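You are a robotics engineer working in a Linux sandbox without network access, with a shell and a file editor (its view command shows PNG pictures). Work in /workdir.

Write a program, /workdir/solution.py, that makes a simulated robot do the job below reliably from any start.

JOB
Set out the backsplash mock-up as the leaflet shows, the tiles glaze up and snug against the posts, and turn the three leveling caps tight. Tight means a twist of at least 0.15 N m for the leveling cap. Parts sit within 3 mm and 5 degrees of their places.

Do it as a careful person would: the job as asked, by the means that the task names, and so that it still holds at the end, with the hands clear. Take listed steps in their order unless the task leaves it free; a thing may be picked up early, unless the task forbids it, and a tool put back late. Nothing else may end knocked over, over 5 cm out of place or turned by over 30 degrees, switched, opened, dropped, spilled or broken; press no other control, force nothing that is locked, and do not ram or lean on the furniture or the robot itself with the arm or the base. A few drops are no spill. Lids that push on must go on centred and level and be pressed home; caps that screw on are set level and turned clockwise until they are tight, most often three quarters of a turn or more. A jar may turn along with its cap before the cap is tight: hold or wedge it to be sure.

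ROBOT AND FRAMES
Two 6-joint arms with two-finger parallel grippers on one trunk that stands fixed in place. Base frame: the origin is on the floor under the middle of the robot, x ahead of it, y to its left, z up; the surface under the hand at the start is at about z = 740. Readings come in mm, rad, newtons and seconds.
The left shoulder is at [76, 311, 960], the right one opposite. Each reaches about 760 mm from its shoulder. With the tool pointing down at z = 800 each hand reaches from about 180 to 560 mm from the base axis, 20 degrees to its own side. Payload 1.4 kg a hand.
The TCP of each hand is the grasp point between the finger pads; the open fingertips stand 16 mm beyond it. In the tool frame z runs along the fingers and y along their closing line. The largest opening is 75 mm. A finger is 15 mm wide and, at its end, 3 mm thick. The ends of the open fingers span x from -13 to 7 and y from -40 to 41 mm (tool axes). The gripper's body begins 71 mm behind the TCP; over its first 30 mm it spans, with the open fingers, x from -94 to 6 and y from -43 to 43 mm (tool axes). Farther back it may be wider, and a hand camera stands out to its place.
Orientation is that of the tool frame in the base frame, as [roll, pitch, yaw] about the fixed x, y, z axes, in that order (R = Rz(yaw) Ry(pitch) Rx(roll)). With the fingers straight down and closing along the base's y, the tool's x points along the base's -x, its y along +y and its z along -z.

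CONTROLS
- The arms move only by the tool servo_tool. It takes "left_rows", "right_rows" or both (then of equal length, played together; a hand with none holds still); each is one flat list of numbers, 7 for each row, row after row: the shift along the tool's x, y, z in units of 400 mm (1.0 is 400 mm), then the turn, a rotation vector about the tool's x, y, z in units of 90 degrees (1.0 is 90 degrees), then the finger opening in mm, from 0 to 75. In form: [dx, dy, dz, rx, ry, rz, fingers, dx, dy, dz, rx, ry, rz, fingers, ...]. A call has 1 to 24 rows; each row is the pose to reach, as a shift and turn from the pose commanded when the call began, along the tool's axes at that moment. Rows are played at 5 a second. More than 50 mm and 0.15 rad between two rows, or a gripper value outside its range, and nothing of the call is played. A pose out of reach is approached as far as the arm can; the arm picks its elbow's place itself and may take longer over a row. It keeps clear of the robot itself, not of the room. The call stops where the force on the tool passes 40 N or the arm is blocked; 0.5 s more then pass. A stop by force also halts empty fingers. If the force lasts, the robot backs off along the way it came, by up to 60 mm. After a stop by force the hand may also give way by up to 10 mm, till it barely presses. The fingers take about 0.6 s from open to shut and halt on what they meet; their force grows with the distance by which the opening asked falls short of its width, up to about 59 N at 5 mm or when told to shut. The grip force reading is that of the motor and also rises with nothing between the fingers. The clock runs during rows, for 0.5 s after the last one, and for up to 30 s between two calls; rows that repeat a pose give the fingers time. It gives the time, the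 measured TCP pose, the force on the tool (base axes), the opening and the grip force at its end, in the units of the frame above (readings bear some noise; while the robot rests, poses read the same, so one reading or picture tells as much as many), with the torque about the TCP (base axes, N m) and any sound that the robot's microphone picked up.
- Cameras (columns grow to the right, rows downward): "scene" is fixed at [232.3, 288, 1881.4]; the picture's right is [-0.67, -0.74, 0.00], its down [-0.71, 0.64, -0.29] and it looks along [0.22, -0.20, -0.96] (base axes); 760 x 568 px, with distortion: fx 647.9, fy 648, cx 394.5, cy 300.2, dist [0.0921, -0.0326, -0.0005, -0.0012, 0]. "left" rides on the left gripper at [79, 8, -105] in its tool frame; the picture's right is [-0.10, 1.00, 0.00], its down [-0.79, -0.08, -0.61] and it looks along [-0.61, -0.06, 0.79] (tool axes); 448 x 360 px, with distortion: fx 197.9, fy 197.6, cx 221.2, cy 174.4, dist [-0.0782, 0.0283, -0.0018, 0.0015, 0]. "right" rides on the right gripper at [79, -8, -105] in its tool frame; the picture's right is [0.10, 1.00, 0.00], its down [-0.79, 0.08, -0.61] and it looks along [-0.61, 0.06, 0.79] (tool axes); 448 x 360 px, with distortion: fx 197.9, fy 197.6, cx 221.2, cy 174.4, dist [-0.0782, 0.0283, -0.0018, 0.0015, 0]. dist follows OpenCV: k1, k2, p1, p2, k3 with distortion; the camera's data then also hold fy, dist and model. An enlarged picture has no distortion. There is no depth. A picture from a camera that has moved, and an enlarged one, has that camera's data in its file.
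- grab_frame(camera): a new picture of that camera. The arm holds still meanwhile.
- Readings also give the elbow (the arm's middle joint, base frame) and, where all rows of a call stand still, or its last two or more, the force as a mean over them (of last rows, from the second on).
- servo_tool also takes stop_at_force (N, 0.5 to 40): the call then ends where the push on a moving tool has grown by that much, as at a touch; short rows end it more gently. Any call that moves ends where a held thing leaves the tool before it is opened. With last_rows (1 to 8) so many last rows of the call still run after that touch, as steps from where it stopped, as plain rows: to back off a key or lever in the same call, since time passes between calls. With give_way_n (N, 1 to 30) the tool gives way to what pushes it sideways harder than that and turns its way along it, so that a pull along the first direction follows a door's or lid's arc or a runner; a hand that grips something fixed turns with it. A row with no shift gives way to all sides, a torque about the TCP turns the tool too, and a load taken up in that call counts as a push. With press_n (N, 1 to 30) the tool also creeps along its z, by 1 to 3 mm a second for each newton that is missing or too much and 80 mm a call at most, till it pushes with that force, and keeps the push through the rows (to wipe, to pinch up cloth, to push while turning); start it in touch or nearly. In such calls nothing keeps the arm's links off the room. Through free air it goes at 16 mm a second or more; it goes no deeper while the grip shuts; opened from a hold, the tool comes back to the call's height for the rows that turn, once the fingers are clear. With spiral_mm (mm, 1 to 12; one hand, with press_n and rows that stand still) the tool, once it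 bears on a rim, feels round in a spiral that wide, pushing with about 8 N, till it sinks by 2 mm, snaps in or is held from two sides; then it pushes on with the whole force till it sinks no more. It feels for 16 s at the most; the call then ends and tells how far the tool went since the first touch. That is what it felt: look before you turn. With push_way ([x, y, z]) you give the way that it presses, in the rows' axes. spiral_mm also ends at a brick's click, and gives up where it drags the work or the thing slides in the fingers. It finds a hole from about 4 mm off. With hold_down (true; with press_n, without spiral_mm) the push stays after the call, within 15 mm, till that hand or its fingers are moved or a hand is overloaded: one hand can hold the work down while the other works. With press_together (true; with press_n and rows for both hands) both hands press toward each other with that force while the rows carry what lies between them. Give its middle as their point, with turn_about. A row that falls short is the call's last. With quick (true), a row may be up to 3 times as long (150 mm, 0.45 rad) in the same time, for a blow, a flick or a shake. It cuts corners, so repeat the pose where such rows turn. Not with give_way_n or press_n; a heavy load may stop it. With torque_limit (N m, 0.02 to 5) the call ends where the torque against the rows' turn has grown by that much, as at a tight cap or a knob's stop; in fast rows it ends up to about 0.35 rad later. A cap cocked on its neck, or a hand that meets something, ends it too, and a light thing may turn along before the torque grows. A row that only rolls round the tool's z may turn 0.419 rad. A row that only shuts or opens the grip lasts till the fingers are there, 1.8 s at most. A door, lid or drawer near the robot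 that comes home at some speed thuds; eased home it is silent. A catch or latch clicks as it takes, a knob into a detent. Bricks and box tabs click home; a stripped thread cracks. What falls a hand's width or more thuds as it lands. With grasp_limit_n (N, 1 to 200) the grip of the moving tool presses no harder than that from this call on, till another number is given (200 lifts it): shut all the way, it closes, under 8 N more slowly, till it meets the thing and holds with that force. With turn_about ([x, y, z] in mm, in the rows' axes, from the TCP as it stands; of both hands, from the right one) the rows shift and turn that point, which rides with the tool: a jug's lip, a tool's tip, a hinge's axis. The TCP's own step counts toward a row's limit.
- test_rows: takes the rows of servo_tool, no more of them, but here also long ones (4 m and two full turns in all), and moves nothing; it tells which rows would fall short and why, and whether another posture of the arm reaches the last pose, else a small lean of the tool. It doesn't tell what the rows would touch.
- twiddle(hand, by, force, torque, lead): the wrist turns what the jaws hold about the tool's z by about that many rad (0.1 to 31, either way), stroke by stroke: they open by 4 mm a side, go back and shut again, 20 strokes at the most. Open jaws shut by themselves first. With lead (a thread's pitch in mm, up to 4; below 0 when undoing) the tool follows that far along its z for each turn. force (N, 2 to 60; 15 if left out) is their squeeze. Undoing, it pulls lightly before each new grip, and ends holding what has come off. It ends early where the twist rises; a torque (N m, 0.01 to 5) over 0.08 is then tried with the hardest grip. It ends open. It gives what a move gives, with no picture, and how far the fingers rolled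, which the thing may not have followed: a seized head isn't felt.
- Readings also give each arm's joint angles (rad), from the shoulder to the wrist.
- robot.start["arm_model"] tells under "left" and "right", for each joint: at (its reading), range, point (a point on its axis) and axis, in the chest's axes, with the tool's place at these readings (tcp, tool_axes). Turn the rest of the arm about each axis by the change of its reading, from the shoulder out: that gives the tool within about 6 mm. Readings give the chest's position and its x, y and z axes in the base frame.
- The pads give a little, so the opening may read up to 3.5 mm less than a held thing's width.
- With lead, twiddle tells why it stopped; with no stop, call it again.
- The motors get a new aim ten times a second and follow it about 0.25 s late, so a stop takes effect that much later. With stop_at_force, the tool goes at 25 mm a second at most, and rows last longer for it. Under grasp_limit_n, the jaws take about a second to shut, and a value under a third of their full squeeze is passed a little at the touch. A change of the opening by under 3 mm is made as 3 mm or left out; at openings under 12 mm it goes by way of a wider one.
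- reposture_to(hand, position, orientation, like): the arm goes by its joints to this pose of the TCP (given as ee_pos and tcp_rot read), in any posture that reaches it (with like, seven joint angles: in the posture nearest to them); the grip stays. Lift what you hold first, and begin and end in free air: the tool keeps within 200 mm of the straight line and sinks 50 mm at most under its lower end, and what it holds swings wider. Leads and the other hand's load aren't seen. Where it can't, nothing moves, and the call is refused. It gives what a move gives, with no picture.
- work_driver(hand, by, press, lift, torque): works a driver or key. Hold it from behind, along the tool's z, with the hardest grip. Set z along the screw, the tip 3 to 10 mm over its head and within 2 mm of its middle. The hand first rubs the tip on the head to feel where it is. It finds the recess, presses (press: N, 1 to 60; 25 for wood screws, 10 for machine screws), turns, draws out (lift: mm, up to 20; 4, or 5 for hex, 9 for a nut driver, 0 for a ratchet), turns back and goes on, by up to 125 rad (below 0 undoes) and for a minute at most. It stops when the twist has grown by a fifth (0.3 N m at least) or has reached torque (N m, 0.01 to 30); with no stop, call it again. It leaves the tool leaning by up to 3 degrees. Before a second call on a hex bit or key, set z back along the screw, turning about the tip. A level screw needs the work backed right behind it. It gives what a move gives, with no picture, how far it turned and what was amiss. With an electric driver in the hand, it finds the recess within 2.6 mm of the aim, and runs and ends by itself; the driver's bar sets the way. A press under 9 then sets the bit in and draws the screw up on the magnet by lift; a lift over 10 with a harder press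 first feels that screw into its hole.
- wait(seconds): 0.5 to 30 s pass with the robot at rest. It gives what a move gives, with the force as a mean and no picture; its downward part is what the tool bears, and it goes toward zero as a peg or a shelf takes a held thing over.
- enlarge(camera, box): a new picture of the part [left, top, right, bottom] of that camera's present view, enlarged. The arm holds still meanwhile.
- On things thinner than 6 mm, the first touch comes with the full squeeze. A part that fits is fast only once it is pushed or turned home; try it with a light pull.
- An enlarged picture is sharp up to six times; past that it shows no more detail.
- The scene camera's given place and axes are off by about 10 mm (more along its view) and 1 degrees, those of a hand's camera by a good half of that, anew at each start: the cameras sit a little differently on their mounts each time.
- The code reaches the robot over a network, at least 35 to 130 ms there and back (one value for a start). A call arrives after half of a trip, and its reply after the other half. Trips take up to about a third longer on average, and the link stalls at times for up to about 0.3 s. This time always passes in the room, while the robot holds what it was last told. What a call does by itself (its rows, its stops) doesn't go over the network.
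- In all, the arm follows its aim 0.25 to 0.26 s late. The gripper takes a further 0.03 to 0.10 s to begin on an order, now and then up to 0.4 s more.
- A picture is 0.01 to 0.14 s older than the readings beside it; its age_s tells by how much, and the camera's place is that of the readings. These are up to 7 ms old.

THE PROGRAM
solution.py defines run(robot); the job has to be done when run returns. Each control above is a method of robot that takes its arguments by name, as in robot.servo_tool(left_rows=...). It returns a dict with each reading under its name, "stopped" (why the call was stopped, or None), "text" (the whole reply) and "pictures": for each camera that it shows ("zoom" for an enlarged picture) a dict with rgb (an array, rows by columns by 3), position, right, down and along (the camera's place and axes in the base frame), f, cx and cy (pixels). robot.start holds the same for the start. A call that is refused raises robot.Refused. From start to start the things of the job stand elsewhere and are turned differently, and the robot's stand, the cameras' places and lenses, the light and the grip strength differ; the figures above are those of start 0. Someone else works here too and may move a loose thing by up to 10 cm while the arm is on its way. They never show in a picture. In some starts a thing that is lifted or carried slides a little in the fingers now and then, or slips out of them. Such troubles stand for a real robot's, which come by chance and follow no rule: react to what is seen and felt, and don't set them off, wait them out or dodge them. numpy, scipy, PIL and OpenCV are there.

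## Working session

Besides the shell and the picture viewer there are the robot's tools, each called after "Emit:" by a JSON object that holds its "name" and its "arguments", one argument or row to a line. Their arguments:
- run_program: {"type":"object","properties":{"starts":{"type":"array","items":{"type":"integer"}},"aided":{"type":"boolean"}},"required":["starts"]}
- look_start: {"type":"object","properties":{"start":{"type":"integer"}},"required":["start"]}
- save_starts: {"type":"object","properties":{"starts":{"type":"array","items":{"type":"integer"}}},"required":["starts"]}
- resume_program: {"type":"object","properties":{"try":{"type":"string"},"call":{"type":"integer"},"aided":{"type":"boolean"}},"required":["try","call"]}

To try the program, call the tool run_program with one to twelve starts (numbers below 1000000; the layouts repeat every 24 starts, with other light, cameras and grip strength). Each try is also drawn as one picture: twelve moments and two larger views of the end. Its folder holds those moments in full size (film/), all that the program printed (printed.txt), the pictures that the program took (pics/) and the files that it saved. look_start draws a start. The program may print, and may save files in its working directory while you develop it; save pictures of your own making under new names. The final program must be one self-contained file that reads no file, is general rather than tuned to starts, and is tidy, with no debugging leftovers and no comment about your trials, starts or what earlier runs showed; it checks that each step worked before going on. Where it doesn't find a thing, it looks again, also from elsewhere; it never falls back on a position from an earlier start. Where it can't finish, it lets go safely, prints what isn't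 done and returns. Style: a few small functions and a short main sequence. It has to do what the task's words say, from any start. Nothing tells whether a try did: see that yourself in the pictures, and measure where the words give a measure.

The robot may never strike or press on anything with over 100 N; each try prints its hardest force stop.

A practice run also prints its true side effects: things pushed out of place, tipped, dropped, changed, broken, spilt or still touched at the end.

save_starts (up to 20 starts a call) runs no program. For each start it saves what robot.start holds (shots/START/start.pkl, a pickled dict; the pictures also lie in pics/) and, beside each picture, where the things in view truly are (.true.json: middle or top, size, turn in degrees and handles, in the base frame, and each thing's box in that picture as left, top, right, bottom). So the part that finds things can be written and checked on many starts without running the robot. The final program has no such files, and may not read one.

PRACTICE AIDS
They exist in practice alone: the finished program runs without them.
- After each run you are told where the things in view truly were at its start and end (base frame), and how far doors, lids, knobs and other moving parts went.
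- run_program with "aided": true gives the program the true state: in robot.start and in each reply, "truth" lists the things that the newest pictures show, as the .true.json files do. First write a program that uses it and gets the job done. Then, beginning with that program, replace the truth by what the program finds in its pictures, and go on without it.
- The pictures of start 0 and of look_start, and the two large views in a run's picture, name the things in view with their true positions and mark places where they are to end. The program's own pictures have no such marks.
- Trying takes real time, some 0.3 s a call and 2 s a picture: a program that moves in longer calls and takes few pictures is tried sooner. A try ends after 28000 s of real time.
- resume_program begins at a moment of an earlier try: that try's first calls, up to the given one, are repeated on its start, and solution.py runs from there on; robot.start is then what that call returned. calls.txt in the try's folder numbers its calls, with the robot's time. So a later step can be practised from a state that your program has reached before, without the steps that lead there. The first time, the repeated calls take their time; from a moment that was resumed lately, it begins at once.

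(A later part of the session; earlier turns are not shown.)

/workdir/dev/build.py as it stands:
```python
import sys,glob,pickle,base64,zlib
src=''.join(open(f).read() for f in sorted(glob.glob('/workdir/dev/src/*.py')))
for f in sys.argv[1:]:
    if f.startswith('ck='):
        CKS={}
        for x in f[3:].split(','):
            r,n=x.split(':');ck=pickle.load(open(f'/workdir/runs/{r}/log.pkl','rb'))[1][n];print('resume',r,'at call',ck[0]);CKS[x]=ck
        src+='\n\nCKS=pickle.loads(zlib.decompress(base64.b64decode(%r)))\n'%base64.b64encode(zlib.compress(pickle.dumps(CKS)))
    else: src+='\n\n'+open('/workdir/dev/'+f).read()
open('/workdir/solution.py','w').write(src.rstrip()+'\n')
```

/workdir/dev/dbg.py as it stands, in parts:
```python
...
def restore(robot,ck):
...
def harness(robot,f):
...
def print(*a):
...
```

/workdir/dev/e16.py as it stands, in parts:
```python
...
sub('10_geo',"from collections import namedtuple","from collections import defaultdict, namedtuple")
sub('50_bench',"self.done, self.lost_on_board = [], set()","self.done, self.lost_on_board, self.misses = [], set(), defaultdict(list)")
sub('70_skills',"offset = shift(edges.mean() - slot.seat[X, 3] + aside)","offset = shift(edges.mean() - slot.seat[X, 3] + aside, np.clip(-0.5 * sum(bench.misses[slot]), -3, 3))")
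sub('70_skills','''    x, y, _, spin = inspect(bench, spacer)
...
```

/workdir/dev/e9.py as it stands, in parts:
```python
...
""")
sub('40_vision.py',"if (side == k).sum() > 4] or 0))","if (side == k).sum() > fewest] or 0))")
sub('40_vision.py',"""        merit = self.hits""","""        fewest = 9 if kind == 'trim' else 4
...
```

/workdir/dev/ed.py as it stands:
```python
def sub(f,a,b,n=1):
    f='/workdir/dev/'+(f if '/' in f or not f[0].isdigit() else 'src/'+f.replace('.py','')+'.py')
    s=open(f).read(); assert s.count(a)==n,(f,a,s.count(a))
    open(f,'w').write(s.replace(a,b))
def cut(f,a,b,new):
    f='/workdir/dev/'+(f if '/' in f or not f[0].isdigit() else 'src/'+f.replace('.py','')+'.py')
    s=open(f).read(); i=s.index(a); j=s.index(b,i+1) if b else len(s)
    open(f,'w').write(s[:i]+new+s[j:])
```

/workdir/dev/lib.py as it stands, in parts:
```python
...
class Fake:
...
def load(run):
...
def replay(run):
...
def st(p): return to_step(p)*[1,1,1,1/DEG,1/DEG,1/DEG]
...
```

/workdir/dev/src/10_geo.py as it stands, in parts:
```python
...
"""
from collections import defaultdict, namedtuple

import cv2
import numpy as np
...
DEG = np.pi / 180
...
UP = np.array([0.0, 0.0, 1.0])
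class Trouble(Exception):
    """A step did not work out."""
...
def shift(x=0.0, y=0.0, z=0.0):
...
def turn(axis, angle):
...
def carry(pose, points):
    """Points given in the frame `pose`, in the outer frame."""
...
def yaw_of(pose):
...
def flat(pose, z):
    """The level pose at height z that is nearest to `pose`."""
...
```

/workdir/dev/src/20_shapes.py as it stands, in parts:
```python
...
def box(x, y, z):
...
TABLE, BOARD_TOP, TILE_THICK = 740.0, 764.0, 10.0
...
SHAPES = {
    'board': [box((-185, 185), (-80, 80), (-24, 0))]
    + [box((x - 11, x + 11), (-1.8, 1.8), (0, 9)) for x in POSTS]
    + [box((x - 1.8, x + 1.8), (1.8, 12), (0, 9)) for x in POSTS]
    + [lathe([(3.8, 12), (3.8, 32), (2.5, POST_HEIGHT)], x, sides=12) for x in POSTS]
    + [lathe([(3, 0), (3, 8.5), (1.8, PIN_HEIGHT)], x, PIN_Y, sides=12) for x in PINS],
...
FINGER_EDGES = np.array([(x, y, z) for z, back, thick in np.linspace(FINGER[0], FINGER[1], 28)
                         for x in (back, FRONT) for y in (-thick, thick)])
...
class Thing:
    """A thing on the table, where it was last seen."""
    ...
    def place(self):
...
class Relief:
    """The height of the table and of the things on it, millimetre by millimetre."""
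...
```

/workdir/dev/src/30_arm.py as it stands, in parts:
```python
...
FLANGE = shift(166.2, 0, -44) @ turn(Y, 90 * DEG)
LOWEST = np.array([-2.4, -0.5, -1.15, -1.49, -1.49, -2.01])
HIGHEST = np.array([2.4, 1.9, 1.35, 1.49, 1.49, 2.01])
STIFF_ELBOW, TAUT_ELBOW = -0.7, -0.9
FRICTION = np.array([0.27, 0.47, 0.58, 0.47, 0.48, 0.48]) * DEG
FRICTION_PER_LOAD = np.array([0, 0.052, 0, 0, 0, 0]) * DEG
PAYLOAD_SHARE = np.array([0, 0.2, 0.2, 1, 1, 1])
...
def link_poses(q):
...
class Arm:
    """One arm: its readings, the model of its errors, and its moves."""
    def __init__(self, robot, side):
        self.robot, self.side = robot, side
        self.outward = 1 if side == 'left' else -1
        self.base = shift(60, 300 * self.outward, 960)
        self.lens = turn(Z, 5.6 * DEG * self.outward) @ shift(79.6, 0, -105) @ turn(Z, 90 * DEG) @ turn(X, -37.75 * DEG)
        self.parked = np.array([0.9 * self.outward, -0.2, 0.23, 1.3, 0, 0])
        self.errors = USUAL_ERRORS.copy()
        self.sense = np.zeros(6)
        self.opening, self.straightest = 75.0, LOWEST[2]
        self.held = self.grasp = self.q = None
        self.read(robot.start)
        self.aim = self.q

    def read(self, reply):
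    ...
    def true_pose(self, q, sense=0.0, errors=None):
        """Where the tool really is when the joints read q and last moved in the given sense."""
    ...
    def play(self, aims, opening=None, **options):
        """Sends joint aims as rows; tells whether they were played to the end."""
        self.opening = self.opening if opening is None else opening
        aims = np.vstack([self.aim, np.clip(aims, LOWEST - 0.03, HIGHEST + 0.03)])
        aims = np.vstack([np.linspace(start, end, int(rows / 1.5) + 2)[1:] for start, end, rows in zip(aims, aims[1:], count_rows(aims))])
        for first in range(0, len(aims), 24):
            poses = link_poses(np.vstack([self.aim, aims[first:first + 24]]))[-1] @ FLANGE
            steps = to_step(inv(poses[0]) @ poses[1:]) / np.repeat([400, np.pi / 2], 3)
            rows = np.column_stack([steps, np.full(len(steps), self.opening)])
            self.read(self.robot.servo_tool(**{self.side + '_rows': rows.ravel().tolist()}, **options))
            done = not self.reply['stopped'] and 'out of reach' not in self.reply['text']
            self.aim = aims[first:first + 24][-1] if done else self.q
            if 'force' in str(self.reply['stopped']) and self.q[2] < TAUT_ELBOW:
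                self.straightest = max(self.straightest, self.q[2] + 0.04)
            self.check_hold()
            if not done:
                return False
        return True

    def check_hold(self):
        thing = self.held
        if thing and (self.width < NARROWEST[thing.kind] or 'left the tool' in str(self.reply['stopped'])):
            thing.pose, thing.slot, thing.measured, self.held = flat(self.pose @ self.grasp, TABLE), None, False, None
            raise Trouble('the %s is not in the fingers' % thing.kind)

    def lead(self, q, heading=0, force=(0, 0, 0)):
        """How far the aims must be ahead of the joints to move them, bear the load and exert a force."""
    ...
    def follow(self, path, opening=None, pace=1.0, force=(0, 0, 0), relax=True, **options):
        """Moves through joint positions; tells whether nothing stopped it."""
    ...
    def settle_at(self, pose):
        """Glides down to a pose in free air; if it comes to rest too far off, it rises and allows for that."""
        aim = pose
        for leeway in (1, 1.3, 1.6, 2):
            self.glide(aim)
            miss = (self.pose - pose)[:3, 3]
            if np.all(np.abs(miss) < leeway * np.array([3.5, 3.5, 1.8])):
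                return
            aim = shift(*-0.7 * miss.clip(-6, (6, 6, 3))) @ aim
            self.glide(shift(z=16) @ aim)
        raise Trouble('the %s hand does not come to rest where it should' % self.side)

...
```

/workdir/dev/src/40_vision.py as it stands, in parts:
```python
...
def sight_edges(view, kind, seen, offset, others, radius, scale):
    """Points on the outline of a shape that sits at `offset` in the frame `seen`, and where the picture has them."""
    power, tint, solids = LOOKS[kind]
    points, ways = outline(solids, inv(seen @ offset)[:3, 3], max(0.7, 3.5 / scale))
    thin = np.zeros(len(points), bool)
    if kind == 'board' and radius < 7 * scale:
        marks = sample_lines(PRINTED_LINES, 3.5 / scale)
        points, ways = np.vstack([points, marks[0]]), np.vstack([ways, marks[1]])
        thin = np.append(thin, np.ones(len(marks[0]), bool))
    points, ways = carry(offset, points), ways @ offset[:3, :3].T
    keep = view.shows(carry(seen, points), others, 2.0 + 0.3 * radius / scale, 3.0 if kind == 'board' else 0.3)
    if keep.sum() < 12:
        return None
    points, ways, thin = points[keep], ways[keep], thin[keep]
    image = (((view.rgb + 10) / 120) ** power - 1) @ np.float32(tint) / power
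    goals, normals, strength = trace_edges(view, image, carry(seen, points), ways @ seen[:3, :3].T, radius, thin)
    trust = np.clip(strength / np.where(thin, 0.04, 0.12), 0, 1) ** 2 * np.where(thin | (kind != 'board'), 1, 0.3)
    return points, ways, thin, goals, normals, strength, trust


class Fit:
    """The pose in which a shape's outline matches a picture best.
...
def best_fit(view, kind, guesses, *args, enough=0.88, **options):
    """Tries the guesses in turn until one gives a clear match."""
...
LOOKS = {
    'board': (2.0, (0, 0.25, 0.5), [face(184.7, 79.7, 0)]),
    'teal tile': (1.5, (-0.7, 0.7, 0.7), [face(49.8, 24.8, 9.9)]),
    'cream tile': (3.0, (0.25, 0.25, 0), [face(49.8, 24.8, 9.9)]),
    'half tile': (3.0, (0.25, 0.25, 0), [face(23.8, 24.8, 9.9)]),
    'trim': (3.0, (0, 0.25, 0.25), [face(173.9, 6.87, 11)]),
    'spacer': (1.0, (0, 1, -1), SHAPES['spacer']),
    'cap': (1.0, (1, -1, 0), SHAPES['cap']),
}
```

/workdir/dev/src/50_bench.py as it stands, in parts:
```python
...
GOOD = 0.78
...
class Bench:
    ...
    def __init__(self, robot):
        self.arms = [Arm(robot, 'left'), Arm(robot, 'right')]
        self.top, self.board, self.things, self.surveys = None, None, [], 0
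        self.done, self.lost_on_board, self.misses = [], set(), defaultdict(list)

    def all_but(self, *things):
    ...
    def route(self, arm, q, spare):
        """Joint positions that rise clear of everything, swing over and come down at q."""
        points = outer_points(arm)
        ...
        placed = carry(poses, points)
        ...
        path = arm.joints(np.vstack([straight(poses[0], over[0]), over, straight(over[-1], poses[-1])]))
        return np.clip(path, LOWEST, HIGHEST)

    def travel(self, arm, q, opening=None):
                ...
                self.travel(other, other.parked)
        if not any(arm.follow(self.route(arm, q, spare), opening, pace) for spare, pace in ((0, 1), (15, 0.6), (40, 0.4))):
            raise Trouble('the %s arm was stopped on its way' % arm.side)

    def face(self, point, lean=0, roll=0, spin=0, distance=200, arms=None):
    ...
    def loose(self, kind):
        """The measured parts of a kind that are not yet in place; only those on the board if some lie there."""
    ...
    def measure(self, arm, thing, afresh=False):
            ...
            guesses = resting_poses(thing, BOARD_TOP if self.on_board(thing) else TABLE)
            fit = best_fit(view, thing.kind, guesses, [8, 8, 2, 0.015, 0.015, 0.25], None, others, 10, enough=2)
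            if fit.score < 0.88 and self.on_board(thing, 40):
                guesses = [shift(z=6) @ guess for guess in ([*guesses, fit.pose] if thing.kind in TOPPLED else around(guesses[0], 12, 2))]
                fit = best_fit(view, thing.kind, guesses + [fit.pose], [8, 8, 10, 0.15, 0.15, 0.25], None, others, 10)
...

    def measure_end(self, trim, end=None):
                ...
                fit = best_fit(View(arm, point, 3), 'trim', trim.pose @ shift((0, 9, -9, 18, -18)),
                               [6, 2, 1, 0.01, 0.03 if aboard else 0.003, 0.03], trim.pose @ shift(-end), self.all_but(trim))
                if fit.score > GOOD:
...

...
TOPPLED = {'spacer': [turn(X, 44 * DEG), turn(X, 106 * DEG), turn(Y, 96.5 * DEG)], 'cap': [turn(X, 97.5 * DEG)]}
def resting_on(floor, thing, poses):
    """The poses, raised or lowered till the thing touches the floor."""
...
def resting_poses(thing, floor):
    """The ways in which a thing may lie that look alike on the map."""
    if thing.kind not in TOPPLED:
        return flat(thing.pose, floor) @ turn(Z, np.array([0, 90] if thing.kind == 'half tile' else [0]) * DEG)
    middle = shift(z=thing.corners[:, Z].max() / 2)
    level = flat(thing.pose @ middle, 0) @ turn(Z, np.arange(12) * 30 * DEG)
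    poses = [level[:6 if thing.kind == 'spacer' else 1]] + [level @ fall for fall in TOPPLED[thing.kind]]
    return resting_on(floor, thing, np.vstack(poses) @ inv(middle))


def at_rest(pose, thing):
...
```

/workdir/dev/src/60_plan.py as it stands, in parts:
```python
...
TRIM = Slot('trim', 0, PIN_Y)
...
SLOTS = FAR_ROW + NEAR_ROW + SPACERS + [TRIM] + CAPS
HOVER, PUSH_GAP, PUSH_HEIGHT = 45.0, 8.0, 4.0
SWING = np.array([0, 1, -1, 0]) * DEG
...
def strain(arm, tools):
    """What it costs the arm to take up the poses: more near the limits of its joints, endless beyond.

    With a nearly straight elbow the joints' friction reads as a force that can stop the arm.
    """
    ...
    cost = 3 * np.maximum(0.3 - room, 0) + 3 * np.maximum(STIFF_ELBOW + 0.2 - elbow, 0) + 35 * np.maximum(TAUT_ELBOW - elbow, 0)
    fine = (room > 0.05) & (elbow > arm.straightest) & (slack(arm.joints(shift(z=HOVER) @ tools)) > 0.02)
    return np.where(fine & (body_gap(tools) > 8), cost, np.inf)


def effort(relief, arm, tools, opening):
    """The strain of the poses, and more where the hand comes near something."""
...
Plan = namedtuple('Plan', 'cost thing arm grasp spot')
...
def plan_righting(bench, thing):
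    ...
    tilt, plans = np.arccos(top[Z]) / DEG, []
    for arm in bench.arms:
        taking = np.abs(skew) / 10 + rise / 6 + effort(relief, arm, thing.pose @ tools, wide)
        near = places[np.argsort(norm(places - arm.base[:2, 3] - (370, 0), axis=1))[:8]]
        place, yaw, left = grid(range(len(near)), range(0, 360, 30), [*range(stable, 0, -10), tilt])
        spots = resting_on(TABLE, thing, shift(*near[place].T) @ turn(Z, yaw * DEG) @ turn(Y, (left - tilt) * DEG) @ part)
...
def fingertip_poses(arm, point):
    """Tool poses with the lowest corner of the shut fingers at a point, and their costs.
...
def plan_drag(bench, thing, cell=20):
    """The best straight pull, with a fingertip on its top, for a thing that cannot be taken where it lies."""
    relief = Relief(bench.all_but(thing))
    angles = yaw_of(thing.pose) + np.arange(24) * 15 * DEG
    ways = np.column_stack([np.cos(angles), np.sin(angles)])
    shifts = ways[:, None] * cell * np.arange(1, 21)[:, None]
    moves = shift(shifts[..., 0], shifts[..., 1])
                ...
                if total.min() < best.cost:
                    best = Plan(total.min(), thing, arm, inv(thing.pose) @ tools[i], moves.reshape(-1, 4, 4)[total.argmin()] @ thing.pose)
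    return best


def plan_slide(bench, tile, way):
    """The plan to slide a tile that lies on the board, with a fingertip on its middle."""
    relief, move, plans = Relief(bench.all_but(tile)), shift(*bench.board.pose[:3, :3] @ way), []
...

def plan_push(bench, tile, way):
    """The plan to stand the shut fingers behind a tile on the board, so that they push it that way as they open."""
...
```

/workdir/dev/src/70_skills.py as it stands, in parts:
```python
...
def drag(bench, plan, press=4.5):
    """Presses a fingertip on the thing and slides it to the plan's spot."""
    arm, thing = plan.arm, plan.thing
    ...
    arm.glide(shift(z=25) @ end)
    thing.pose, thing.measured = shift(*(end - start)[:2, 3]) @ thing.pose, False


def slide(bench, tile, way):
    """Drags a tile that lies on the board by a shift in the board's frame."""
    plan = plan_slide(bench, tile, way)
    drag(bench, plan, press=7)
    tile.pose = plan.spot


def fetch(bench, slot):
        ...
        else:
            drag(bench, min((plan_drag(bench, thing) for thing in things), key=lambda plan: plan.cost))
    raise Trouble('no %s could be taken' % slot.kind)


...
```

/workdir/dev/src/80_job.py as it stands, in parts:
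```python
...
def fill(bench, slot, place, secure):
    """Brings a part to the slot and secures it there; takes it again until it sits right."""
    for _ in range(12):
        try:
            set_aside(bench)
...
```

```bash
cd /workdir/dev; cp -r src src_v40; cat > e17.py <<'E'
from ed import *
sub('30_arm',"""        self.opening, self.straightest = 75.0, LOWEST[2]
""","""        self.opening, self.straightest, self.adrift, self.shunned = 75.0, LOWEST[2], True, []
""")
sub('30_arm',"""            self.aim = aims[first:first + 24][-1] if done else self.q
""","""            self.aim, self.adrift = (aims[first:first + 24][-1], self.adrift) if done else (self.q, True)
""")
sub('30_arm',"""    def check_hold(self):
""","""    def anchor(self):
        \"\"\"Sets the robot's aim anew to where the arm rests.  Rows count from it, and a stop leaves it only roughly known.\"\"\"
        if self.adrift:
            self.read(self.robot.wait(seconds=1))
            aim = self.q + self.lead(self.q)
            pose = self.base @ link_poses(aim)[-1] @ FLANGE
            with suppress(self.robot.Refused):
                self.read(self.robot.reposture_to(hand=self.side, position=pose[:3, 3].tolist(),
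                                                  orientation=Rotation.from_matrix(pose[:3, :3]).as_euler('xyz').tolist(),
                                                  like=list(self.reply[self.side + '_joint angles'])))
                self.aim, self.adrift = aim, bool(self.reply['stopped'])

    def check_hold(self):
""")
sub('10_geo',"from collections import defaultdict, namedtuple\n","from collections import defaultdict, namedtuple\nfrom contextlib import suppress\n")
sub('50_bench',"""        return np.clip(path, LOWEST, HIGHEST)
""","""        path += np.maximum(min(STIFF_ELBOW - 0.1, arm.q[2], q[2]) - path[:, 2:3], 0) * DRAW_IN
        return np.clip(path, LOWEST, HIGHEST)
""")
sub('30_arm',"""STIFF_ELBOW, TAUT_ELBOW = -0.7, -0.9
""","""STIFF_ELBOW, TAUT_ELBOW = -0.7, -0.9
DRAW_IN = np.array([0, -0.49, 1, -0.51, 0, 0])
""")
sub('50_bench',"""        if not any(arm.follow(self.route(arm, q, spare), opening, pace) for spare, pace in ((0, 1), (15, 0.6), (40, 0.4))):
            raise Trouble('the %s arm was stopped on its way' % arm.side)
""","""        for spare, pace in ((0, 1), (15, 0.6), (40, 0.4)):
            arm.anchor()
            if arm.follow(self.route(arm, q, spare), opening, pace):
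                return arm.anchor()
        raise Trouble('the %s arm was stopped on its way' % arm.side)
""")
sub('40_vision',"""    power, tint, solids = LOOKS[kind]
""","""    power, tint, solids = LOOKS[kind]
    if kind == 'trim' and (view.pose @ seen)[Z, Y] > 0.7:
        solids = [TRIM_SIDE]
""")
sub('40_vision',"""    'cap': (1.0, (1, -1, 0), SHAPES['cap']),
}
""","""    'cap': (1.0, (1, -1, 0), SHAPES['cap']),
}
TRIM_SIDE = box((-173.9, 173.9), (6.95, 7), (0.1, 10.9))
""")
E
python3 e17.py; cat > t50.py <<'E'
from lib import *
L,CK,get=replay('040_start27')
ns=[l[1] for l in L if l[0]=='fit' and l[2]=='trim'];seen=set()
for l in L:
    if l[0]=='fit' and l[2]=='trim' and 660<l[1]<800 and l[1] not in seen:
        seen.add(l[1]);v=get(l[1]);t=Thing('trim',flat(l[6],740));out=[]
        for g in (t.pose,resting_on(740,t,t.pose@shift(z=5.5)@turn(X,90*DEG)@shift(z=-5.5))):
            f=Fit(v,'trim',g,[8,8,2,.015,.015,.25],None,(),10);out.append('%.2f %s'%(f.score,st(inv(g)@f.pose).round(1)))
        print(l[1],'f',round(v.f),'%.2f'%l[3],*out)
E
python3 t50.py
```

```text
668 f 199 0.97 0.97 [ 0.1  0.1 -1.9  0.1  0.3 -0.1] 0.83 [ 4.3  1.2 -8.5 -1.3  1.1  0.3]
670 f 568 0.98 0.98 [ 0.1  1.5 -0.9  0.3  0.1  0.1] 0.97 [  1.4   3.6 -14.7  -1.8  -2.9  -1.8]
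672 f 187 0.98 0.98 [-1.1  0.2 -1.8  0.7  0.1  0.2] 0.81 [ 0.9  3.7 -8.2 -1.4 -0.9 -0.8]
685 f 199 0.97 0.98 [-0.3 -2.2 -2.4  0.3  0.4 -0.6] 0.83 [ 2.8  1.5 -7.3 -1.2 -0.   0.2]
687 f 570 0.98 0.98 [ 0.4 -0.3 -1.   0.5 -0.5  0.4] 0.44 [-1.7  1.2 -2.2 -0.7 -1.9 -0.3]
691 f 200 0.99 0.99 [ 4.3  0.2  0.6 -0.3 -0.  -0.4] 0.95 [  7.1   5.9 -14.1  -2.5   1.3   1.1]
701 f 197 0.99 0.99 [ 0.1 -0.1  1.4 -0.1  0.2 -0. ] 0.72 [-1.2 -1.  -2.1 -0.4  0.4  0.2]
703 f 568 0.99 0.99 [ 0.1 -1.5  0.2 -0.   0.1 -0. ] 0.96 [ -0.7   5.3 -10.8  -2.1   3.6   2.3]
705 f 187 0.98 0.98 [-0.  -0.2  1.1 -0.1 -0.1  0. ] 0.50 [-0.   0.  -1.8 -0.   0.  -0. ]
720 f 197 0.01 0.01 [-0.8  0.1 -0.  -0.   0.   0. ] 0.01 [-0.3 -0.  -0.1 -0.   1.  -0. ]
723 f 197 0.00 0.00 [-0.1  0.5 -0.  -0.   0.  -0.1] 0.00 [-0.1 -0.  -0.3 -0.   0.9 -0. ]
726 f 197 0.55 0.55 [ 0.   0.  -0.3  0.1 -0.1  0. ] 0.99 [ 3.4 -0.4 -2.7  0.   0.1  0.1]
729 f 198 0.50 0.50 [ 0.1 -0.  -0.9  0.2 -0.1 -0. ] 0.97 [ 4.2  0.  -4.4  0.3  0.   0.2]
755 f 197 0.50 0.50 [ 0.2  0.  -0.4  0.2 -0.  -0.1] 0.98 [-2.4  0.2 -4.2  0.2 -0.1  0. ]
758 f 197 0.51 0.51 [-0.2 -0.   0.2  0.1 -0.1  0. ] 0.98 [ 2.   0.8 -3.9  0.2  0.2  0.3]
761 f 197 0.56 0.69 [-2.   1.4 -0.9  0.3 -0.1  0.8] 0.99 [ 2.6 -0.3 -2.7 -0.   0.1  0.1]
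764 f 197 0.50 0.50 [ 0.3 -0.1  0.5  0.2  0.1 -0.1] 0.97 [-1.9  0.1 -3.3  0.2  0.   0.1]
789 f 196 0.50 0.50 [-1.8 -0.8 -0.9  0.2 -0.   0.1] 0.98 [ 4.5  1.1 -4.7  0.3  0.1  0.1]
792 f 196 0.51 0.51 [-0.  -0.   0.   0.1 -0.1 -0. ] 0.98 [-2.6 -0.1 -3.3  0.1 -0.   0.1]
795 f 196 0.65 0.66 [-1.4 -0.1 -0.8  0.2 -0.1  0.1] 0.99 [ 2.9 -0.2 -0.8 -0.  -0.6  0.1]
798 f 197 0.50 0.50 [ 0.3 -0.1  0.2  0.2  0.  -0. ] 0.98 [-2.4  0.8 -4.2  0.3 -0.1 -0.1]
```

```bash
cd /workdir/dev; cat > e18.py <<'E'
from ed import *
sub('50_bench',"""            fit = best_fit(view, thing.kind, guesses, [8, 8, 2, 0.015, 0.015, 0.25], None, others, 10, enough=2)
""","""            fit = best_fit(view, thing.kind, guesses, [8, 8, 2, 0.015, 0.015, 0.25], None, others, 10,
                           enough=GOOD if thing.kind == 'trim' else 2)
""")
sub('50_bench',"""    if thing.kind not in TOPPLED:
        return flat(thing.pose, floor) @ turn(Z, np.array([0, 90] if thing.kind == 'half tile' else [0]) * DEG)
    middle = shift(z=thing.corners[:, Z].max() / 2)
    level = flat(thing.pose @ middle, 0) @ turn(Z, np.arange(12) * 30 * DEG)
    poses = [level[:6 if thing.kind == 'spacer' else 1]] + [level @ fall for fall in TOPPLED[thing.kind]]
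    return resting_on(floor, thing, np.vstack(poses) @ inv(middle))
""","""    middle = shift(z=thing.corners[:, Z].max() / 2)
    level = flat(thing.pose @ middle, 0) @ turn(Z, np.arange(12) * 30 * DEG)
    poses = [level[{'spacer': range(6), 'half tile': [0, 3]}.get(thing.kind, [0])]]
    poses += [level[:1] @ turn(X, 90 * DEG)] if thing.kind == 'trim' else [level @ fall for fall in TOPPLED.get(thing.kind, [])]
    return resting_on(floor, thing, np.vstack(poses) @ inv(middle))
""")
sub('50_bench',"""0.03], trim.pose @ shift(-end), self.all_but(trim))""","""0.03],
                               flat(trim.pose @ shift(-end), trim.place[Z]), self.all_but(trim))""")
sub('50_bench',"""self.done, self.lost_on_board, self.misses = [], set(), defaultdict(list)
""","""self.done, self.lost_on_board, self.misses, self.last_pull = [], set(), defaultdict(list), np.zeros(3)
""")
sub('60_plan',"""moves.reshape(-1, 4, 4)[total.argmin()] @ thing.pose)
    return best
""","""moves.reshape(-1, 4, 4)[total.argmin()] @ thing.pose)
    if thing.kind == 'trim' and best.arm:
        way = (inv(thing.pose) @ best.spot)[:2, 3]
        return best._replace(grasp=shift(y=-TRAILING * way[Y] / norm(way)) @ best.grasp)
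    return best
""")
sub('60_plan','''    """The best straight pull, with a fingertip on its top, for a thing that cannot be taken where it lies."""
''','''    """The best straight pull, with a fingertip on its top, for a thing that cannot be taken where it lies.

    The trim is pressed behind its middle line, so that it does not tip over.
    """
''')
sub('60_plan',"HOVER, PUSH_GAP, PUSH_HEIGHT = 45.0, 8.0, 4.0","HOVER, PUSH_GAP, PUSH_HEIGHT, TRAILING = 45.0, 8.0, 4.0, 2.0")
cut('60_plan',"def plan_slide(","def plan_push(",'''def plan_stroke(bench, thing, points, way):
    """The plan to draw a fingertip along the way, from the best of some points on the thing."""
    relief, move, plans = Relief(bench.all_but(thing)), shift(*way), []
    for arm in bench.arms:
        for point in carry(thing.pose, points):
            tools, cost = fingertip_poses(arm, point)
            cost = cost + np.maximum(effort(relief, arm, tools, 0), effort(relief, arm, move @ tools, 0))
            plans.append(Plan(cost.min() + arm.is_parked + norm(point - thing.place) / 100, thing, arm,
                              inv(thing.pose) @ tools[cost.argmin()], move @ thing.pose))
    return min(plans, key=lambda plan: plan.cost)


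''')
sub('70_skills',"""    plan = plan_slide(bench, tile, way)
    drag(bench, plan, press=7)
    tile.pose = plan.spot
""","""    plan = plan_stroke(bench, tile, [TILE_THICK * UP], bench.board.pose[:3, :3] @ way)
    drag(bench, plan, press=7)
    tile.pose = plan.spot


def roll_upright(bench, trim):
    \"\"\"Tips the trim over from its side, with a fingertip near its edge; back the way it fell if there is room.\"\"\"
    across, size = trim.pose[:3, Z] * (1, 1, 0), trim.corners.max(0)
    back = -1 if bench.last_pull @ across > 0 else 1
    for side in (back, -back):
        points = [(x, size[Y], size[Z] / 2 + side * TRAILING) for x in range(-120, 121, 60)]
        plan = plan_stroke(bench, trim, points, 18 * side * across)
        if np.isfinite(plan.cost):
            break
    drag(bench, plan)
    trim.pose = shift(*-9 * side * across) @ plan.spot
""")
sub('70_skills',"""        else:
            drag(bench, min((plan_drag(bench, thing) for thing in things), key=lambda plan: plan.cost))
""","""        elif slot is TRIM and plan.thing.pose[Z, Y] > 0.7:
            roll_upright(bench, plan.thing)
        else:
            plan = min((plan_drag(bench, thing) for thing in things), key=lambda plan: plan.cost)
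            bench.last_pull = drag(bench, plan)
""")
sub('70_skills','''    """Presses a fingertip on the thing and slides it to the plan's spot."""''','''    """Presses a fingertip on the thing and slides it to the plan's spot; gives how far the fingertip went."""''')
sub('70_skills',"""    thing.pose, thing.measured = shift(*(end - start)[:2, 3]) @ thing.pose, False
""","""    thing.pose, thing.measured = shift(*(end - start)[:2, 3]) @ thing.pose, False
    return (end - start)[:3, 3]
""")
sub('60_plan',"""    fine = (room > 0.05)""","""    cost += sum(1.5 * np.exp(-np.square((q - posture) / 0.4).sum(-1)) for posture in arm.shunned)
    fine = (room > 0.05)""")
sub('60_plan','''    """What it costs the arm to take up the poses: more near the limits of its joints, endless beyond.
''','''    """What it costs the arm to take up the poses: more where it has failed and near the limits of its joints, endless beyond.
''')
sub('80_job','''    for _ in range(12):
        try:''','''    for arm in bench.arms:
        arm.shunned = []
    for _ in range(12):
        try:''')
sub('30_arm',"""        raise Trouble('the %s hand does not come to rest""","""        self.shunned, self.adrift = self.shunned + [self.q], True
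        raise Trouble('the %s hand does not come to rest""")
sub('30_arm',"""False, None
            raise Trouble('the %s is not in the fingers'""","""False, None
            self.shunned.append(self.q)
            raise Trouble('the %s is not in the fingers'""")
E
python3 e18.py; grep -n "plan_slide" -r src dbg.py; cat > p14.py <<'E'
def go(robot):
    b=restore(robot,list(CKS.values())[0]);BB[0]=b
    for a in b.arms:a.held=None;a.read(robot.start);a.aim=a.q;a.adrift=True;a.opening=a.width;a.shunned=[]
    t=[t for t in b.things if t.kind=='trim'][0];t.pose=shift(594,152,740)@turn(Z,yaw_of(t.pose));t.measured=False;b.last_pull=np.array([-130,90,0.])
    def tr():
        x=[x for x in robot.grab_frame(camera='scene')['truth'] if 'trim' in x['name']][0];return x['centre'],x['yaw'],x['tilt']
    for k in range(7):
        try:
            t=b.loose('trim')[0];print(k,'side' if t.pose[Z,Y]>.7 else 'up',carry(t.pose,[(0,0,5.5)])[0],tr())
            if t.pose[Z,Y]>.7:roll_upright(b,t)
            else:
                s=1 if b.last_pull@t.pose[:3,Y]>0 else -1
                p=plan_stroke(b,t,[(x,4.5*s,11) for x in(0,60,-60)],20*s*t.pose[:3,Y]);drag(b,p);t.pose=shift(*-8*s*t.pose[:3,Y])@p.spot
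        except Trouble as e:print(e)
def run(robot): harness(robot,go)
E
python3 build.py dbg.py ck=040_start27:8 p14.py
```

```text
resume 040_start27 at call 654
```

Emit:
{"name": "resume_program", "arguments": {
  "try": "040_start27",
  "call": 718,
  "aided": true
}}

```text
start 27: the program ran to its end; ended at 1300 s after 1 calls; force stops 0; side effects: none; picture: runs/042_start27/film.png
truly, at the start (base frame, mm): tile mock-up board middle [425.0, -186.0, 769.0], turned 16.0 degrees; cream half tile middle [732.0, -585.0, 745.0], turned 57.0 degrees; teal subway tile middle [346.0, 7.0, 745.0], turned -175.0 degrees; teal subway tile middle [618.0, 244.0, 745.0], turned 87.0 degrees; cream half tile middle [542.0, -626.0, 745.0], turned -133.0 degrees; teal subway tile middle [693.0, 39.0, 745.0], turned 28.0 degrees; cream subway tile middle [520.0, 47.0, 745.0], turned -85.0 degrees; teal subway tile middle [500.0, 254.0, 745.0], turned -144.0 degrees; joint spacer middle [382.0, -364.0, 752.0], turned -115.0 degrees; joint spacer middle [506.0, -367.0, 752.0], turned 67.0 degrees; edge trim middle [713.0, -209.0, 745.0], turned 86.0 degrees; leveling cap middle [263.0, -405.0, 757.0], turned 106.0 degrees; leveling cap middle [327.0, -387.0, 757.0], turned 153.0 degrees; leveling cap middle [388.0, -415.0, 757.0], turned -15.0 degrees
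truly, at the end (base frame, mm): tile mock-up board middle [425.0, -186.0, 769.0], turned 17.0 degrees; cream half tile middle [542.0, -123.0, 769.0], turned -163.0 degrees; teal subway tile middle [367.0, -175.0, 769.0], turned -163.0 degrees; teal subway tile middle [332.0, -241.0, 769.0], turned 16.0 degrees; cream half tile middle [293.0, -197.0, 769.0], turned -164.0 degrees; teal subway tile middle [532.0, -182.0, 769.0], turned 16.0 degrees; cream subway tile middle [432.0, -211.0, 769.0], turned -164.0 degrees; teal subway tile middle [467.0, -145.0, 769.0], turned -163.0 degrees; joint spacer middle [382.0, -229.0, 778.0], turned 16.0 degrees; joint spacer middle [483.0, -200.0, 778.0], turned 17.0 degrees; edge trim middle [600.0, 147.0, 747.0], turned 87.0 degrees; leveling cap middle [263.0, -405.0, 757.0], turned 106.0 degrees; leveling cap middle [327.0, -387.0, 757.0], turned 153.0 degrees; leveling cap middle [388.0, -415.0, 757.0], turned -15.0 degrees
(robot,list(CKS.values())[0]);BB[0]=b
                                           ^^
NameError: name 'BB' is not defined

calls 654 t 0
```

```bash
cd /workdir/dev; python3 build.py dbg.py full.py ck=040_start27:8 p14.py
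```

```text
resume 040_start27 at call 654
```

Emit:
{"name": "resume_program", "arguments": {
  "try": "040_start27",
  "call": 718,
  "aided": true
}}

```text
start 27: the program ran to its end; ended at 1487 s after 107 calls; force stops 0; side effects: none; picture: runs/043_start27/film.png
truly, at the start (base frame, mm): tile mock-up board middle [425.0, -186.0, 769.0], turned 16.0 degrees; cream half tile middle [732.0, -585.0, 745.0], turned 57.0 degrees; teal subway tile middle [346.0, 7.0, 745.0], turned -175.0 degrees; teal subway tile middle [618.0, 244.0, 745.0], turned 87.0 degrees; cream half tile middle [542.0, -626.0, 745.0], turned -133.0 degrees; teal subway tile middle [693.0, 39.0, 745.0], turned 28.0 degrees; cream subway tile middle [520.0, 47.0, 745.0], turned -85.0 degrees; teal subway tile middle [500.0, 254.0, 745.0], turned -144.0 degrees; joint spacer middle [382.0, -364.0, 752.0], turned -115.0 degrees; joint spacer middle [506.0, -367.0, 752.0], turned 67.0 degrees; edge trim middle [713.0, -209.0, 745.0], turned 86.0 degrees; leveling cap middle [263.0, -405.0, 757.0], turned 106.0 degrees; leveling cap middle [327.0, -387.0, 757.0], turned 153.0 degrees; leveling cap middle [388.0, -415.0, 757.0], turned -15.0 degrees
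truly, at the end (base frame, mm): tile mock-up board middle [425.0, -186.0, 769.0], turned 17.0 degrees; cream half tile middle [542.0, -123.0, 769.0], turned -163.0 degrees; teal subway tile middle [367.0, -175.0, 769.0], turned -163.0 degrees; teal subway tile middle [332.0, -241.0, 769.0], turned 16.0 degrees; cream half tile middle [293.0, -197.0, 769.0], turned -164.0 degrees; teal subway tile middle [532.0, -182.0, 769.0], turned 16.0 degrees; cream subway tile middle [432.0, -211.0, 769.0], turned -164.0 degrees; teal subway tile middle [467.0, -145.0, 769.0], turned -163.0 degrees; joint spacer middle [382.0, -229.0, 778.0], turned 16.0 degrees; joint spacer middle [483.0, -200.0, 778.0], turned 17.0 degrees; edge trim middle [615.0, 145.0, 745.0], turned 85.0 degrees; leveling cap middle [263.0, -405.0, 757.0], turned 106.0 degrees; leveling cap middle [327.0, -387.0, 757.0], turned 153.0 degrees; leveling cap middle [388.0, -415.0, 757.0], turned -15.0 degrees
0 side [592.6 154.3 747.6] ([600.0, 147.0, 747.0], 87.0, 90)
1 up [609.2 151.8 746.3] ([617.0, 145.0, 745.0], 87.0, 0)
2 side [597.3 152.1 746.6] ([604.0, 146.0, 747.0], 87.0, 90)
3 side [596.8 152.5 747.2] ([603.0, 146.0, 747.0], 87.0, 90)
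4 side [595.9 151.9 747.2] ([603.0, 146.0, 747.0], 87.0, 90)
5 up [600.8 151.7 746.9] ([608.0, 146.0, 745.0], 86.0, 0)
6 side [587.8 153.6 746.7] ([595.0, 147.0, 747.0], 86.0, 90)
calls 760 t 1487.2
```

```bash
cd /workdir/dev; cat > t51.py <<'E'
from lib import *
d=glob.glob(f'/workdir/runs/{sys.argv[1]}')[0];L,CK=pickle.load(open(d+'/log.pkl','rb'))
s=pickle.load(open('/workdir/shots/0/start.pkl','rb'));arms={x:Arm(Fake(s),x) for x in('left','right')}
T=None;calls={l[1]:l for l in L if l[0]=='call'}
for l in L:
    if l[0]=='view':arms[l[2]['side']].errors=l[2]['errors']
    if l[0]=='fit' and l[2]=='trim' and l[3]>.78:T=l[6];C=flat(T@shift(z=5.5),740);last=(l[1],round(l[3],2),st(inv(C)@T@shift(z=5.5)).round(1))
    if l[0]=='note':print(l[2][:120])
    if l[0]=='aim' and T is not None:
        a=arms[l[2]];P=inv(C)@a.true_pose(l[4],l[5]);tips=carry(P,FINGER_EDGES[:4]);r=calls[l[1]][4]
        if tips[:,2].min()<22 and r[l[2]+'_width']<5:
            if last:print('  fit',*last);last=None
            print('   ',l[1],tips[tips[:,2].argmin()].round(1),'2nd',tips[np.argsort(tips[:,2])[1]].round(1),'zax',P[:3,2])
E
python3 t51.py 043_start27
```

```text
[660 t1310] end True [ 0.9 -0.7  1.   0.4 -0.2 -0.1] true-me [ 3.2 -7.4 -9.  -0.3 90. ]
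[660 t1310] examine trim True [587.1 154.6] vs exp [2.2 7.1 0.2]
  fit 663 0.97 [-0.  -0.   8.6 90.6 -0.1  0.1]
    664 [-5.   0.9 17.5] 2nd [ 6.7 -1.8 17.6] zax [-0.07 -0.33 -0.94]
    666 [-5.   0.1 18. ] 2nd [ 6.7 -2.5 18.1] zax [-0.07 -0.33 -0.94]
    667 [-4.7  2.2 14.3] 2nd [ 7.  -0.4 14.4] zax [-0.06 -0.33 -0.94]
    668 [-4.9  2.4 13.2] 2nd [ 6.8 -0.2 13.3] zax [-0.07 -0.32 -0.94]
    669 [ -5.  -25.    9.3] 2nd [  6.6 -27.7   9.4] zax [-0.08 -0.35 -0.93]
    670 [ -5.3 -25.5   9.6] 2nd [  6.4 -28.2   9.7] zax [-0.07 -0.36 -0.93]
[671 t1331] drag trim l to [605.  153.7] got [609.2 154.6]
[675 t1338] end True [-0.4 -0.7 -0.5  0.3  0.1 -0.1] true-me [-1.4 -5.1 -2.2 -0.3  0. ]
[675 t1338] examine trim True [609.1 151.8] vs exp [-1.8 -6.7  0.1]
  fit 678 0.98 [ 0.  -0.   7.   0.2 -0.2  0. ]
    679 [-5.7  7.4 13. ] 2nd [ 6.   4.8 13.1] zax [-0.07 -0.33 -0.94]
    681 [-5.2  6.7 18.1] 2nd [ 6.5  4.1 18.2] zax [-0.07 -0.33 -0.94]
    682 [-6.9  5.1 18.8] 2nd [ 4.8  2.3 18.8] zax [-0.08 -0.34 -0.94]
    683 [-5.1  8.5 11.1] 2nd [ 6.6  5.9 11.1] zax [-0.07 -0.33 -0.94]
    684 [6.8 6.3 9.7] 2nd [-5.   8.9  9.7] zax [-0.07 -0.33 -0.94]
    685 [ 8.7 38.  -1.4] 2nd [-3.  40.5 -1.4] zax [-0.06 -0.29 -0.96]
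    686 [-2.2 38.9  0.3] 2nd [ 9.5 36.4  0.3] zax [-0.06 -0.29 -0.95]
[687 t1361] drag trim l to [589.1 152.7] got [574.  155.7]
[691 t1369] end True [-0.9 -0.4  1.4  0.2 -0.5 -0. ] true-me [ 2.9 -5.9 -8.  -0.2 90. ]
  fit 694 0.99 [-0.  -0.   7.4 90.3  0.1 -0.1]
    695 [-0.9 -0.1 16.7] 2nd [ 4.  -1.2 16.7] zax [-0.11 -0.52 -0.85]
    696 [ 2.7 -3.6 18.1] 2nd [-2.2 -2.5 18.1] zax [-0.12 -0.52 -0.84]
    697 [ 3.5  0.1 14.3] 2nd [-1.4  1.2 14.3] zax [-0.11 -0.51 -0.85]
    698 [ 2.8  0.2 13.1] 2nd [-2.1  1.3 13.1] zax [-0.11 -0.51 -0.85]
    699 [  1.1 -15.6   2. ] 2nd [  5.9 -16.7   2. ] zax [-0.11 -0.51 -0.85]
    700 [  0.5 -15.8   1.8] 2nd [  5.3 -16.9   1.8] zax [-0.11 -0.51 -0.85]
[701 t1384] drag trim l to [609.8 151.5] got [604.4 155.1]
[705 t1390] end True [ 0.1 -0.   1.8  0.2 -0.1 -0. ] true-me [ 2.3 -6.2 -8.6 -0.3 90. ]
  fit 708 0.99 [ 0.  -0.   7.4 90.3  0.1 -0.1]
    709 [ 2.9 -2.  16.7] 2nd [-2.  -0.9 16.7] zax [-0.12 -0.52 -0.85]
    710 [-0.9  0.4 14.5] 2nd [ 4.  -0.7 14.5] zax [-0.11 -0.51 -0.85]
    711 [-0.7  1.4 13.1] 2nd [ 4.2  0.3 13.1] zax [-0.11 -0.51 -0.85]
    712 [  1.2 -16.6   1.3] 2nd [  6.1 -17.7   1.3] zax [-0.1  -0.51 -0.86]
    713 [  0.7 -16.7   2.3] 2nd [  5.6 -17.8   2.4] zax [-0.11 -0.51 -0.86]
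[714 t1404] drag trim l to [609.3 151.9] got [604.5 155.7]
[718 t1409] end True [-0.2  0.1  2.2  0.1 -0.2 -0. ] true-me [ 3.4 -5.9 -8.5 -0.4 90. ]
  fit 721 0.97 [ 0.  -0.   8.2 90.3 -0.2  0.2]
    722 [-5.3  0.5 16.6] 2nd [ 6.4 -2.1 16.7] zax [-0.07 -0.33 -0.94]
    724 [-5.4  0.2 19. ] 2nd [ 6.3 -2.4 19. ] zax [-0.07 -0.33 -0.94]
    725 [-7.2 -3.6 21.1] 2nd [ 4.5 -6.4 21.2] zax [-0.08 -0.34 -0.94]
    726 [-5.4  0.2 14.3] 2nd [ 6.3 -2.4 14.4] zax [-0.07 -0.33 -0.94]
    727 [-5.7  0.8 12.9] 2nd [ 6.  -1.9 12.9] zax [-0.07 -0.33 -0.94]
    728 [ -4.5 -18.6   2. ] 2nd [  7.1 -21.3   2.1] zax [-0.07 -0.33 -0.94]
    729 [ -4.9 -18.5   1.5] 2nd [  6.8 -21.3   1.6] zax [-0.07 -0.33 -0.94]
[730 t1431] drag trim l to [608.4 151.3] got [606.2 152.8]
[734 t1439] end True [-1.4 -1.1 -0.   0.1  0.  -0.2] true-me [-1.7 -3.9 -2.7 -0.6  0. ]
  fit 737 0.98 [-0.   0.   6.9  0.1  0.  -0. ]
    738 [ 2.7  6.7 12.4] 2nd [-9.2  5.7 13.6] zax [-0.07 -0.32 -0.94]
    740 [ 0.7  5.8 17.3] 2nd [-11.2   4.8  18.5] zax [-0.07 -0.33 -0.94]
    741 [ 0.4  3.8 17.7] 2nd [-11.5   3.   18.9] zax [-0.07 -0.33 -0.94]
    742 [ 1.4  6.6 10.7] 2nd [-10.5   5.6  11.9] zax [-0.07 -0.33 -0.94]
    743 [1.5 7.6 9.5] 2nd [-10.4   6.6  10.7] zax [-0.07 -0.33 -0.94]
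    744 [ 3.3 38.8 -1.4] 2nd [-8.6 37.6 -0.4] zax [-0.06 -0.28 -0.96]
    745 [ 3.9 38.7  0.3] 2nd [-8.  37.5  1.4] zax [-0.06 -0.28 -0.96]
    746 [ 4.3 39.9 21.8] 2nd [-7.6 38.7 22.9] zax [-0.06 -0.28 -0.96]
[746 t1461] drag trim l to [580.8 152.9] got [565.4 155.8]
[750 t1469] end True [-0.6 -0.4  1.   0.2 -0.3 -0. ] true-me [ 3.2 -6.7 -8.1 -0.6 90. ]
[750 t1469] examine trim True [582.3 153.9] vs exp [ 1.1  6.5 -0. ]
  fit 753 0.96 [ 0.  -0.   7.9 90.5 -0.2  0.2]
    754 [-5.2  2.4 17.4] 2nd [ 6.6 -0.2 17.4] zax [-0.07 -0.33 -0.94]
    755 [-5.9 -1.4 18.8] 2nd [ 5.8 -4.1 18.9] zax [-0.07 -0.34 -0.94]
    756 [-4.9  2.2 14.3] 2nd [ 6.9 -0.3 14.4] zax [-0.06 -0.33 -0.94]
    757 [-4.7  2.5 12.8] 2nd [ 7.1  0.  12.9] zax [-0.06 -0.32 -0.94]
    758 [ -7.3 -26.3   8.6] 2nd [  4.4 -28.8   8.7] zax [-0.07 -0.36 -0.93]
    759 [ -7.4 -26.5   8.6] 2nd [  4.4 -29.    8.8] zax [-0.07 -0.36 -0.93]
[760 t1487] drag trim l to [600.3 152.9] got [607.1 151.3]
```

```bash
cd /workdir/dev; cat > e19.py <<'E'
from ed import *
sub('60_plan','''def plan_stroke(bench, thing, points, way):
    """The plan to draw a fingertip along the way, from the best of some points on the thing."""
''','''def plan_stroke(bench, thing, points, way, tipping=False):
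    """The plan to draw a fingertip along the way, from the best of some points on the thing.

    A thing that is to tip over needs room to rise behind the fingertip.
    """
''')
sub('60_plan',"""            cost = cost + np.maximum(effort(relief, arm, tools, 0), effort(relief, arm, move @ tools, 0))
""","""            cost = cost + np.maximum(effort(relief, arm, tools, 0), effort(relief, arm, move @ tools, 0))
            if tipping:
                cost += np.maximum(((point - carry(tools, FINGER_EDGES[:48])) @ (way / norm(way) + UP)).max(1) - 2.5, 0)
""")
sub('70_skills',"18 * side * across)","18 * side * across, tipping=True)")
E
python3 e19.py; sed -i 's/range(7)/range(9)/' p14.py; python3 build.py dbg.py full.py ck=040_start27:8 p14.py
```

```text
resume 040_start27 at call 654
```

Emit:
{"name": "resume_program", "arguments": {
  "try": "040_start27",
  "call": 718,
  "aided": true
}}

```text
start 27: the program ran to its end; ended at 1536 s after 137 calls; force stops 0; side effects: none; picture: runs/044_start27/film.png
truly, at the start (base frame, mm): tile mock-up board middle [425.0, -186.0, 769.0], turned 16.0 degrees; cream half tile middle [732.0, -585.0, 745.0], turned 57.0 degrees; teal subway tile middle [346.0, 7.0, 745.0], turned -175.0 degrees; teal subway tile middle [618.0, 244.0, 745.0], turned 87.0 degrees; cream half tile middle [542.0, -626.0, 745.0], turned -133.0 degrees; teal subway tile middle [693.0, 39.0, 745.0], turned 28.0 degrees; cream subway tile middle [520.0, 47.0, 745.0], turned -85.0 degrees; teal subway tile middle [500.0, 254.0, 745.0], turned -144.0 degrees; joint spacer middle [382.0, -364.0, 752.0], turned -115.0 degrees; joint spacer middle [506.0, -367.0, 752.0], turned 67.0 degrees; edge trim middle [713.0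, -209.0, 745.0], turned 86.0 degrees; leveling cap middle [263.0, -405.0, 757.0], turned 106.0 degrees; leveling cap middle [327.0, -387.0, 757.0], turned 153.0 degrees; leveling cap middle [388.0, -415.0, 757.0], turned -15.0 degrees
truly, at the end (base frame, mm): tile mock-up board middle [425.0, -186.0, 769.0], turned 17.0 degrees; cream half tile middle [542.0, -123.0, 769.0], turned -163.0 degrees; teal subway tile middle [367.0, -175.0, 769.0], turned -163.0 degrees; teal subway tile middle [332.0, -241.0, 769.0], turned 16.0 degrees; cream half tile middle [293.0, -197.0, 769.0], turned -164.0 degrees; teal subway tile middle [532.0, -182.0, 769.0], turned 16.0 degrees; cream subway tile middle [432.0, -211.0, 769.0], turned -164.0 degrees; teal subway tile middle [467.0, -145.0, 769.0], turned -163.0 degrees; joint spacer middle [382.0, -229.0, 778.0], turned 16.0 degrees; joint spacer middle [483.0, -200.0, 778.0], turned 17.0 degrees; edge trim middle [659.0, 144.0, 747.0], turned 91.0 degrees; leveling cap middle [263.0, -405.0, 757.0], turned 106.0 degrees; leveling cap middle [327.0, -387.0, 757.0], turned 153.0 degrees; leveling cap middle [388.0, -415.0, 757.0], turned -15.0 degrees
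0 side [592.3 153.2 746.9] ([600.0, 147.0, 747.0], 87.0, 90)
1 side [613.6 152.5 747.7] ([622.0, 146.0, 747.0], 87.0, 90)
2 up [634.5 151.1 746.6] ([642.0, 145.0, 745.0], 87.0, 0)
3 side [623.4 152.8 746.9] ([630.0, 146.0, 747.0], 87.0, 90)
4 side [619.7 153.7 746.4] ([627.0, 146.0, 747.0], 87.0, 90)
5 side [642.1 151.1 747.2] ([649.0, 144.0, 747.0], 92.0, 90)
6 side [654.6 149.8 747.3] ([662.0, 144.0, 747.0], 90.0, 90)
7 side [655.1 150.8 746.7] ([661.0, 144.0, 747.0], 90.0, 90)
8 side [653.6 150.8 747. ] ([660.0, 144.0, 747.0], 91.0, 90)
calls 790 t 1535.7
```

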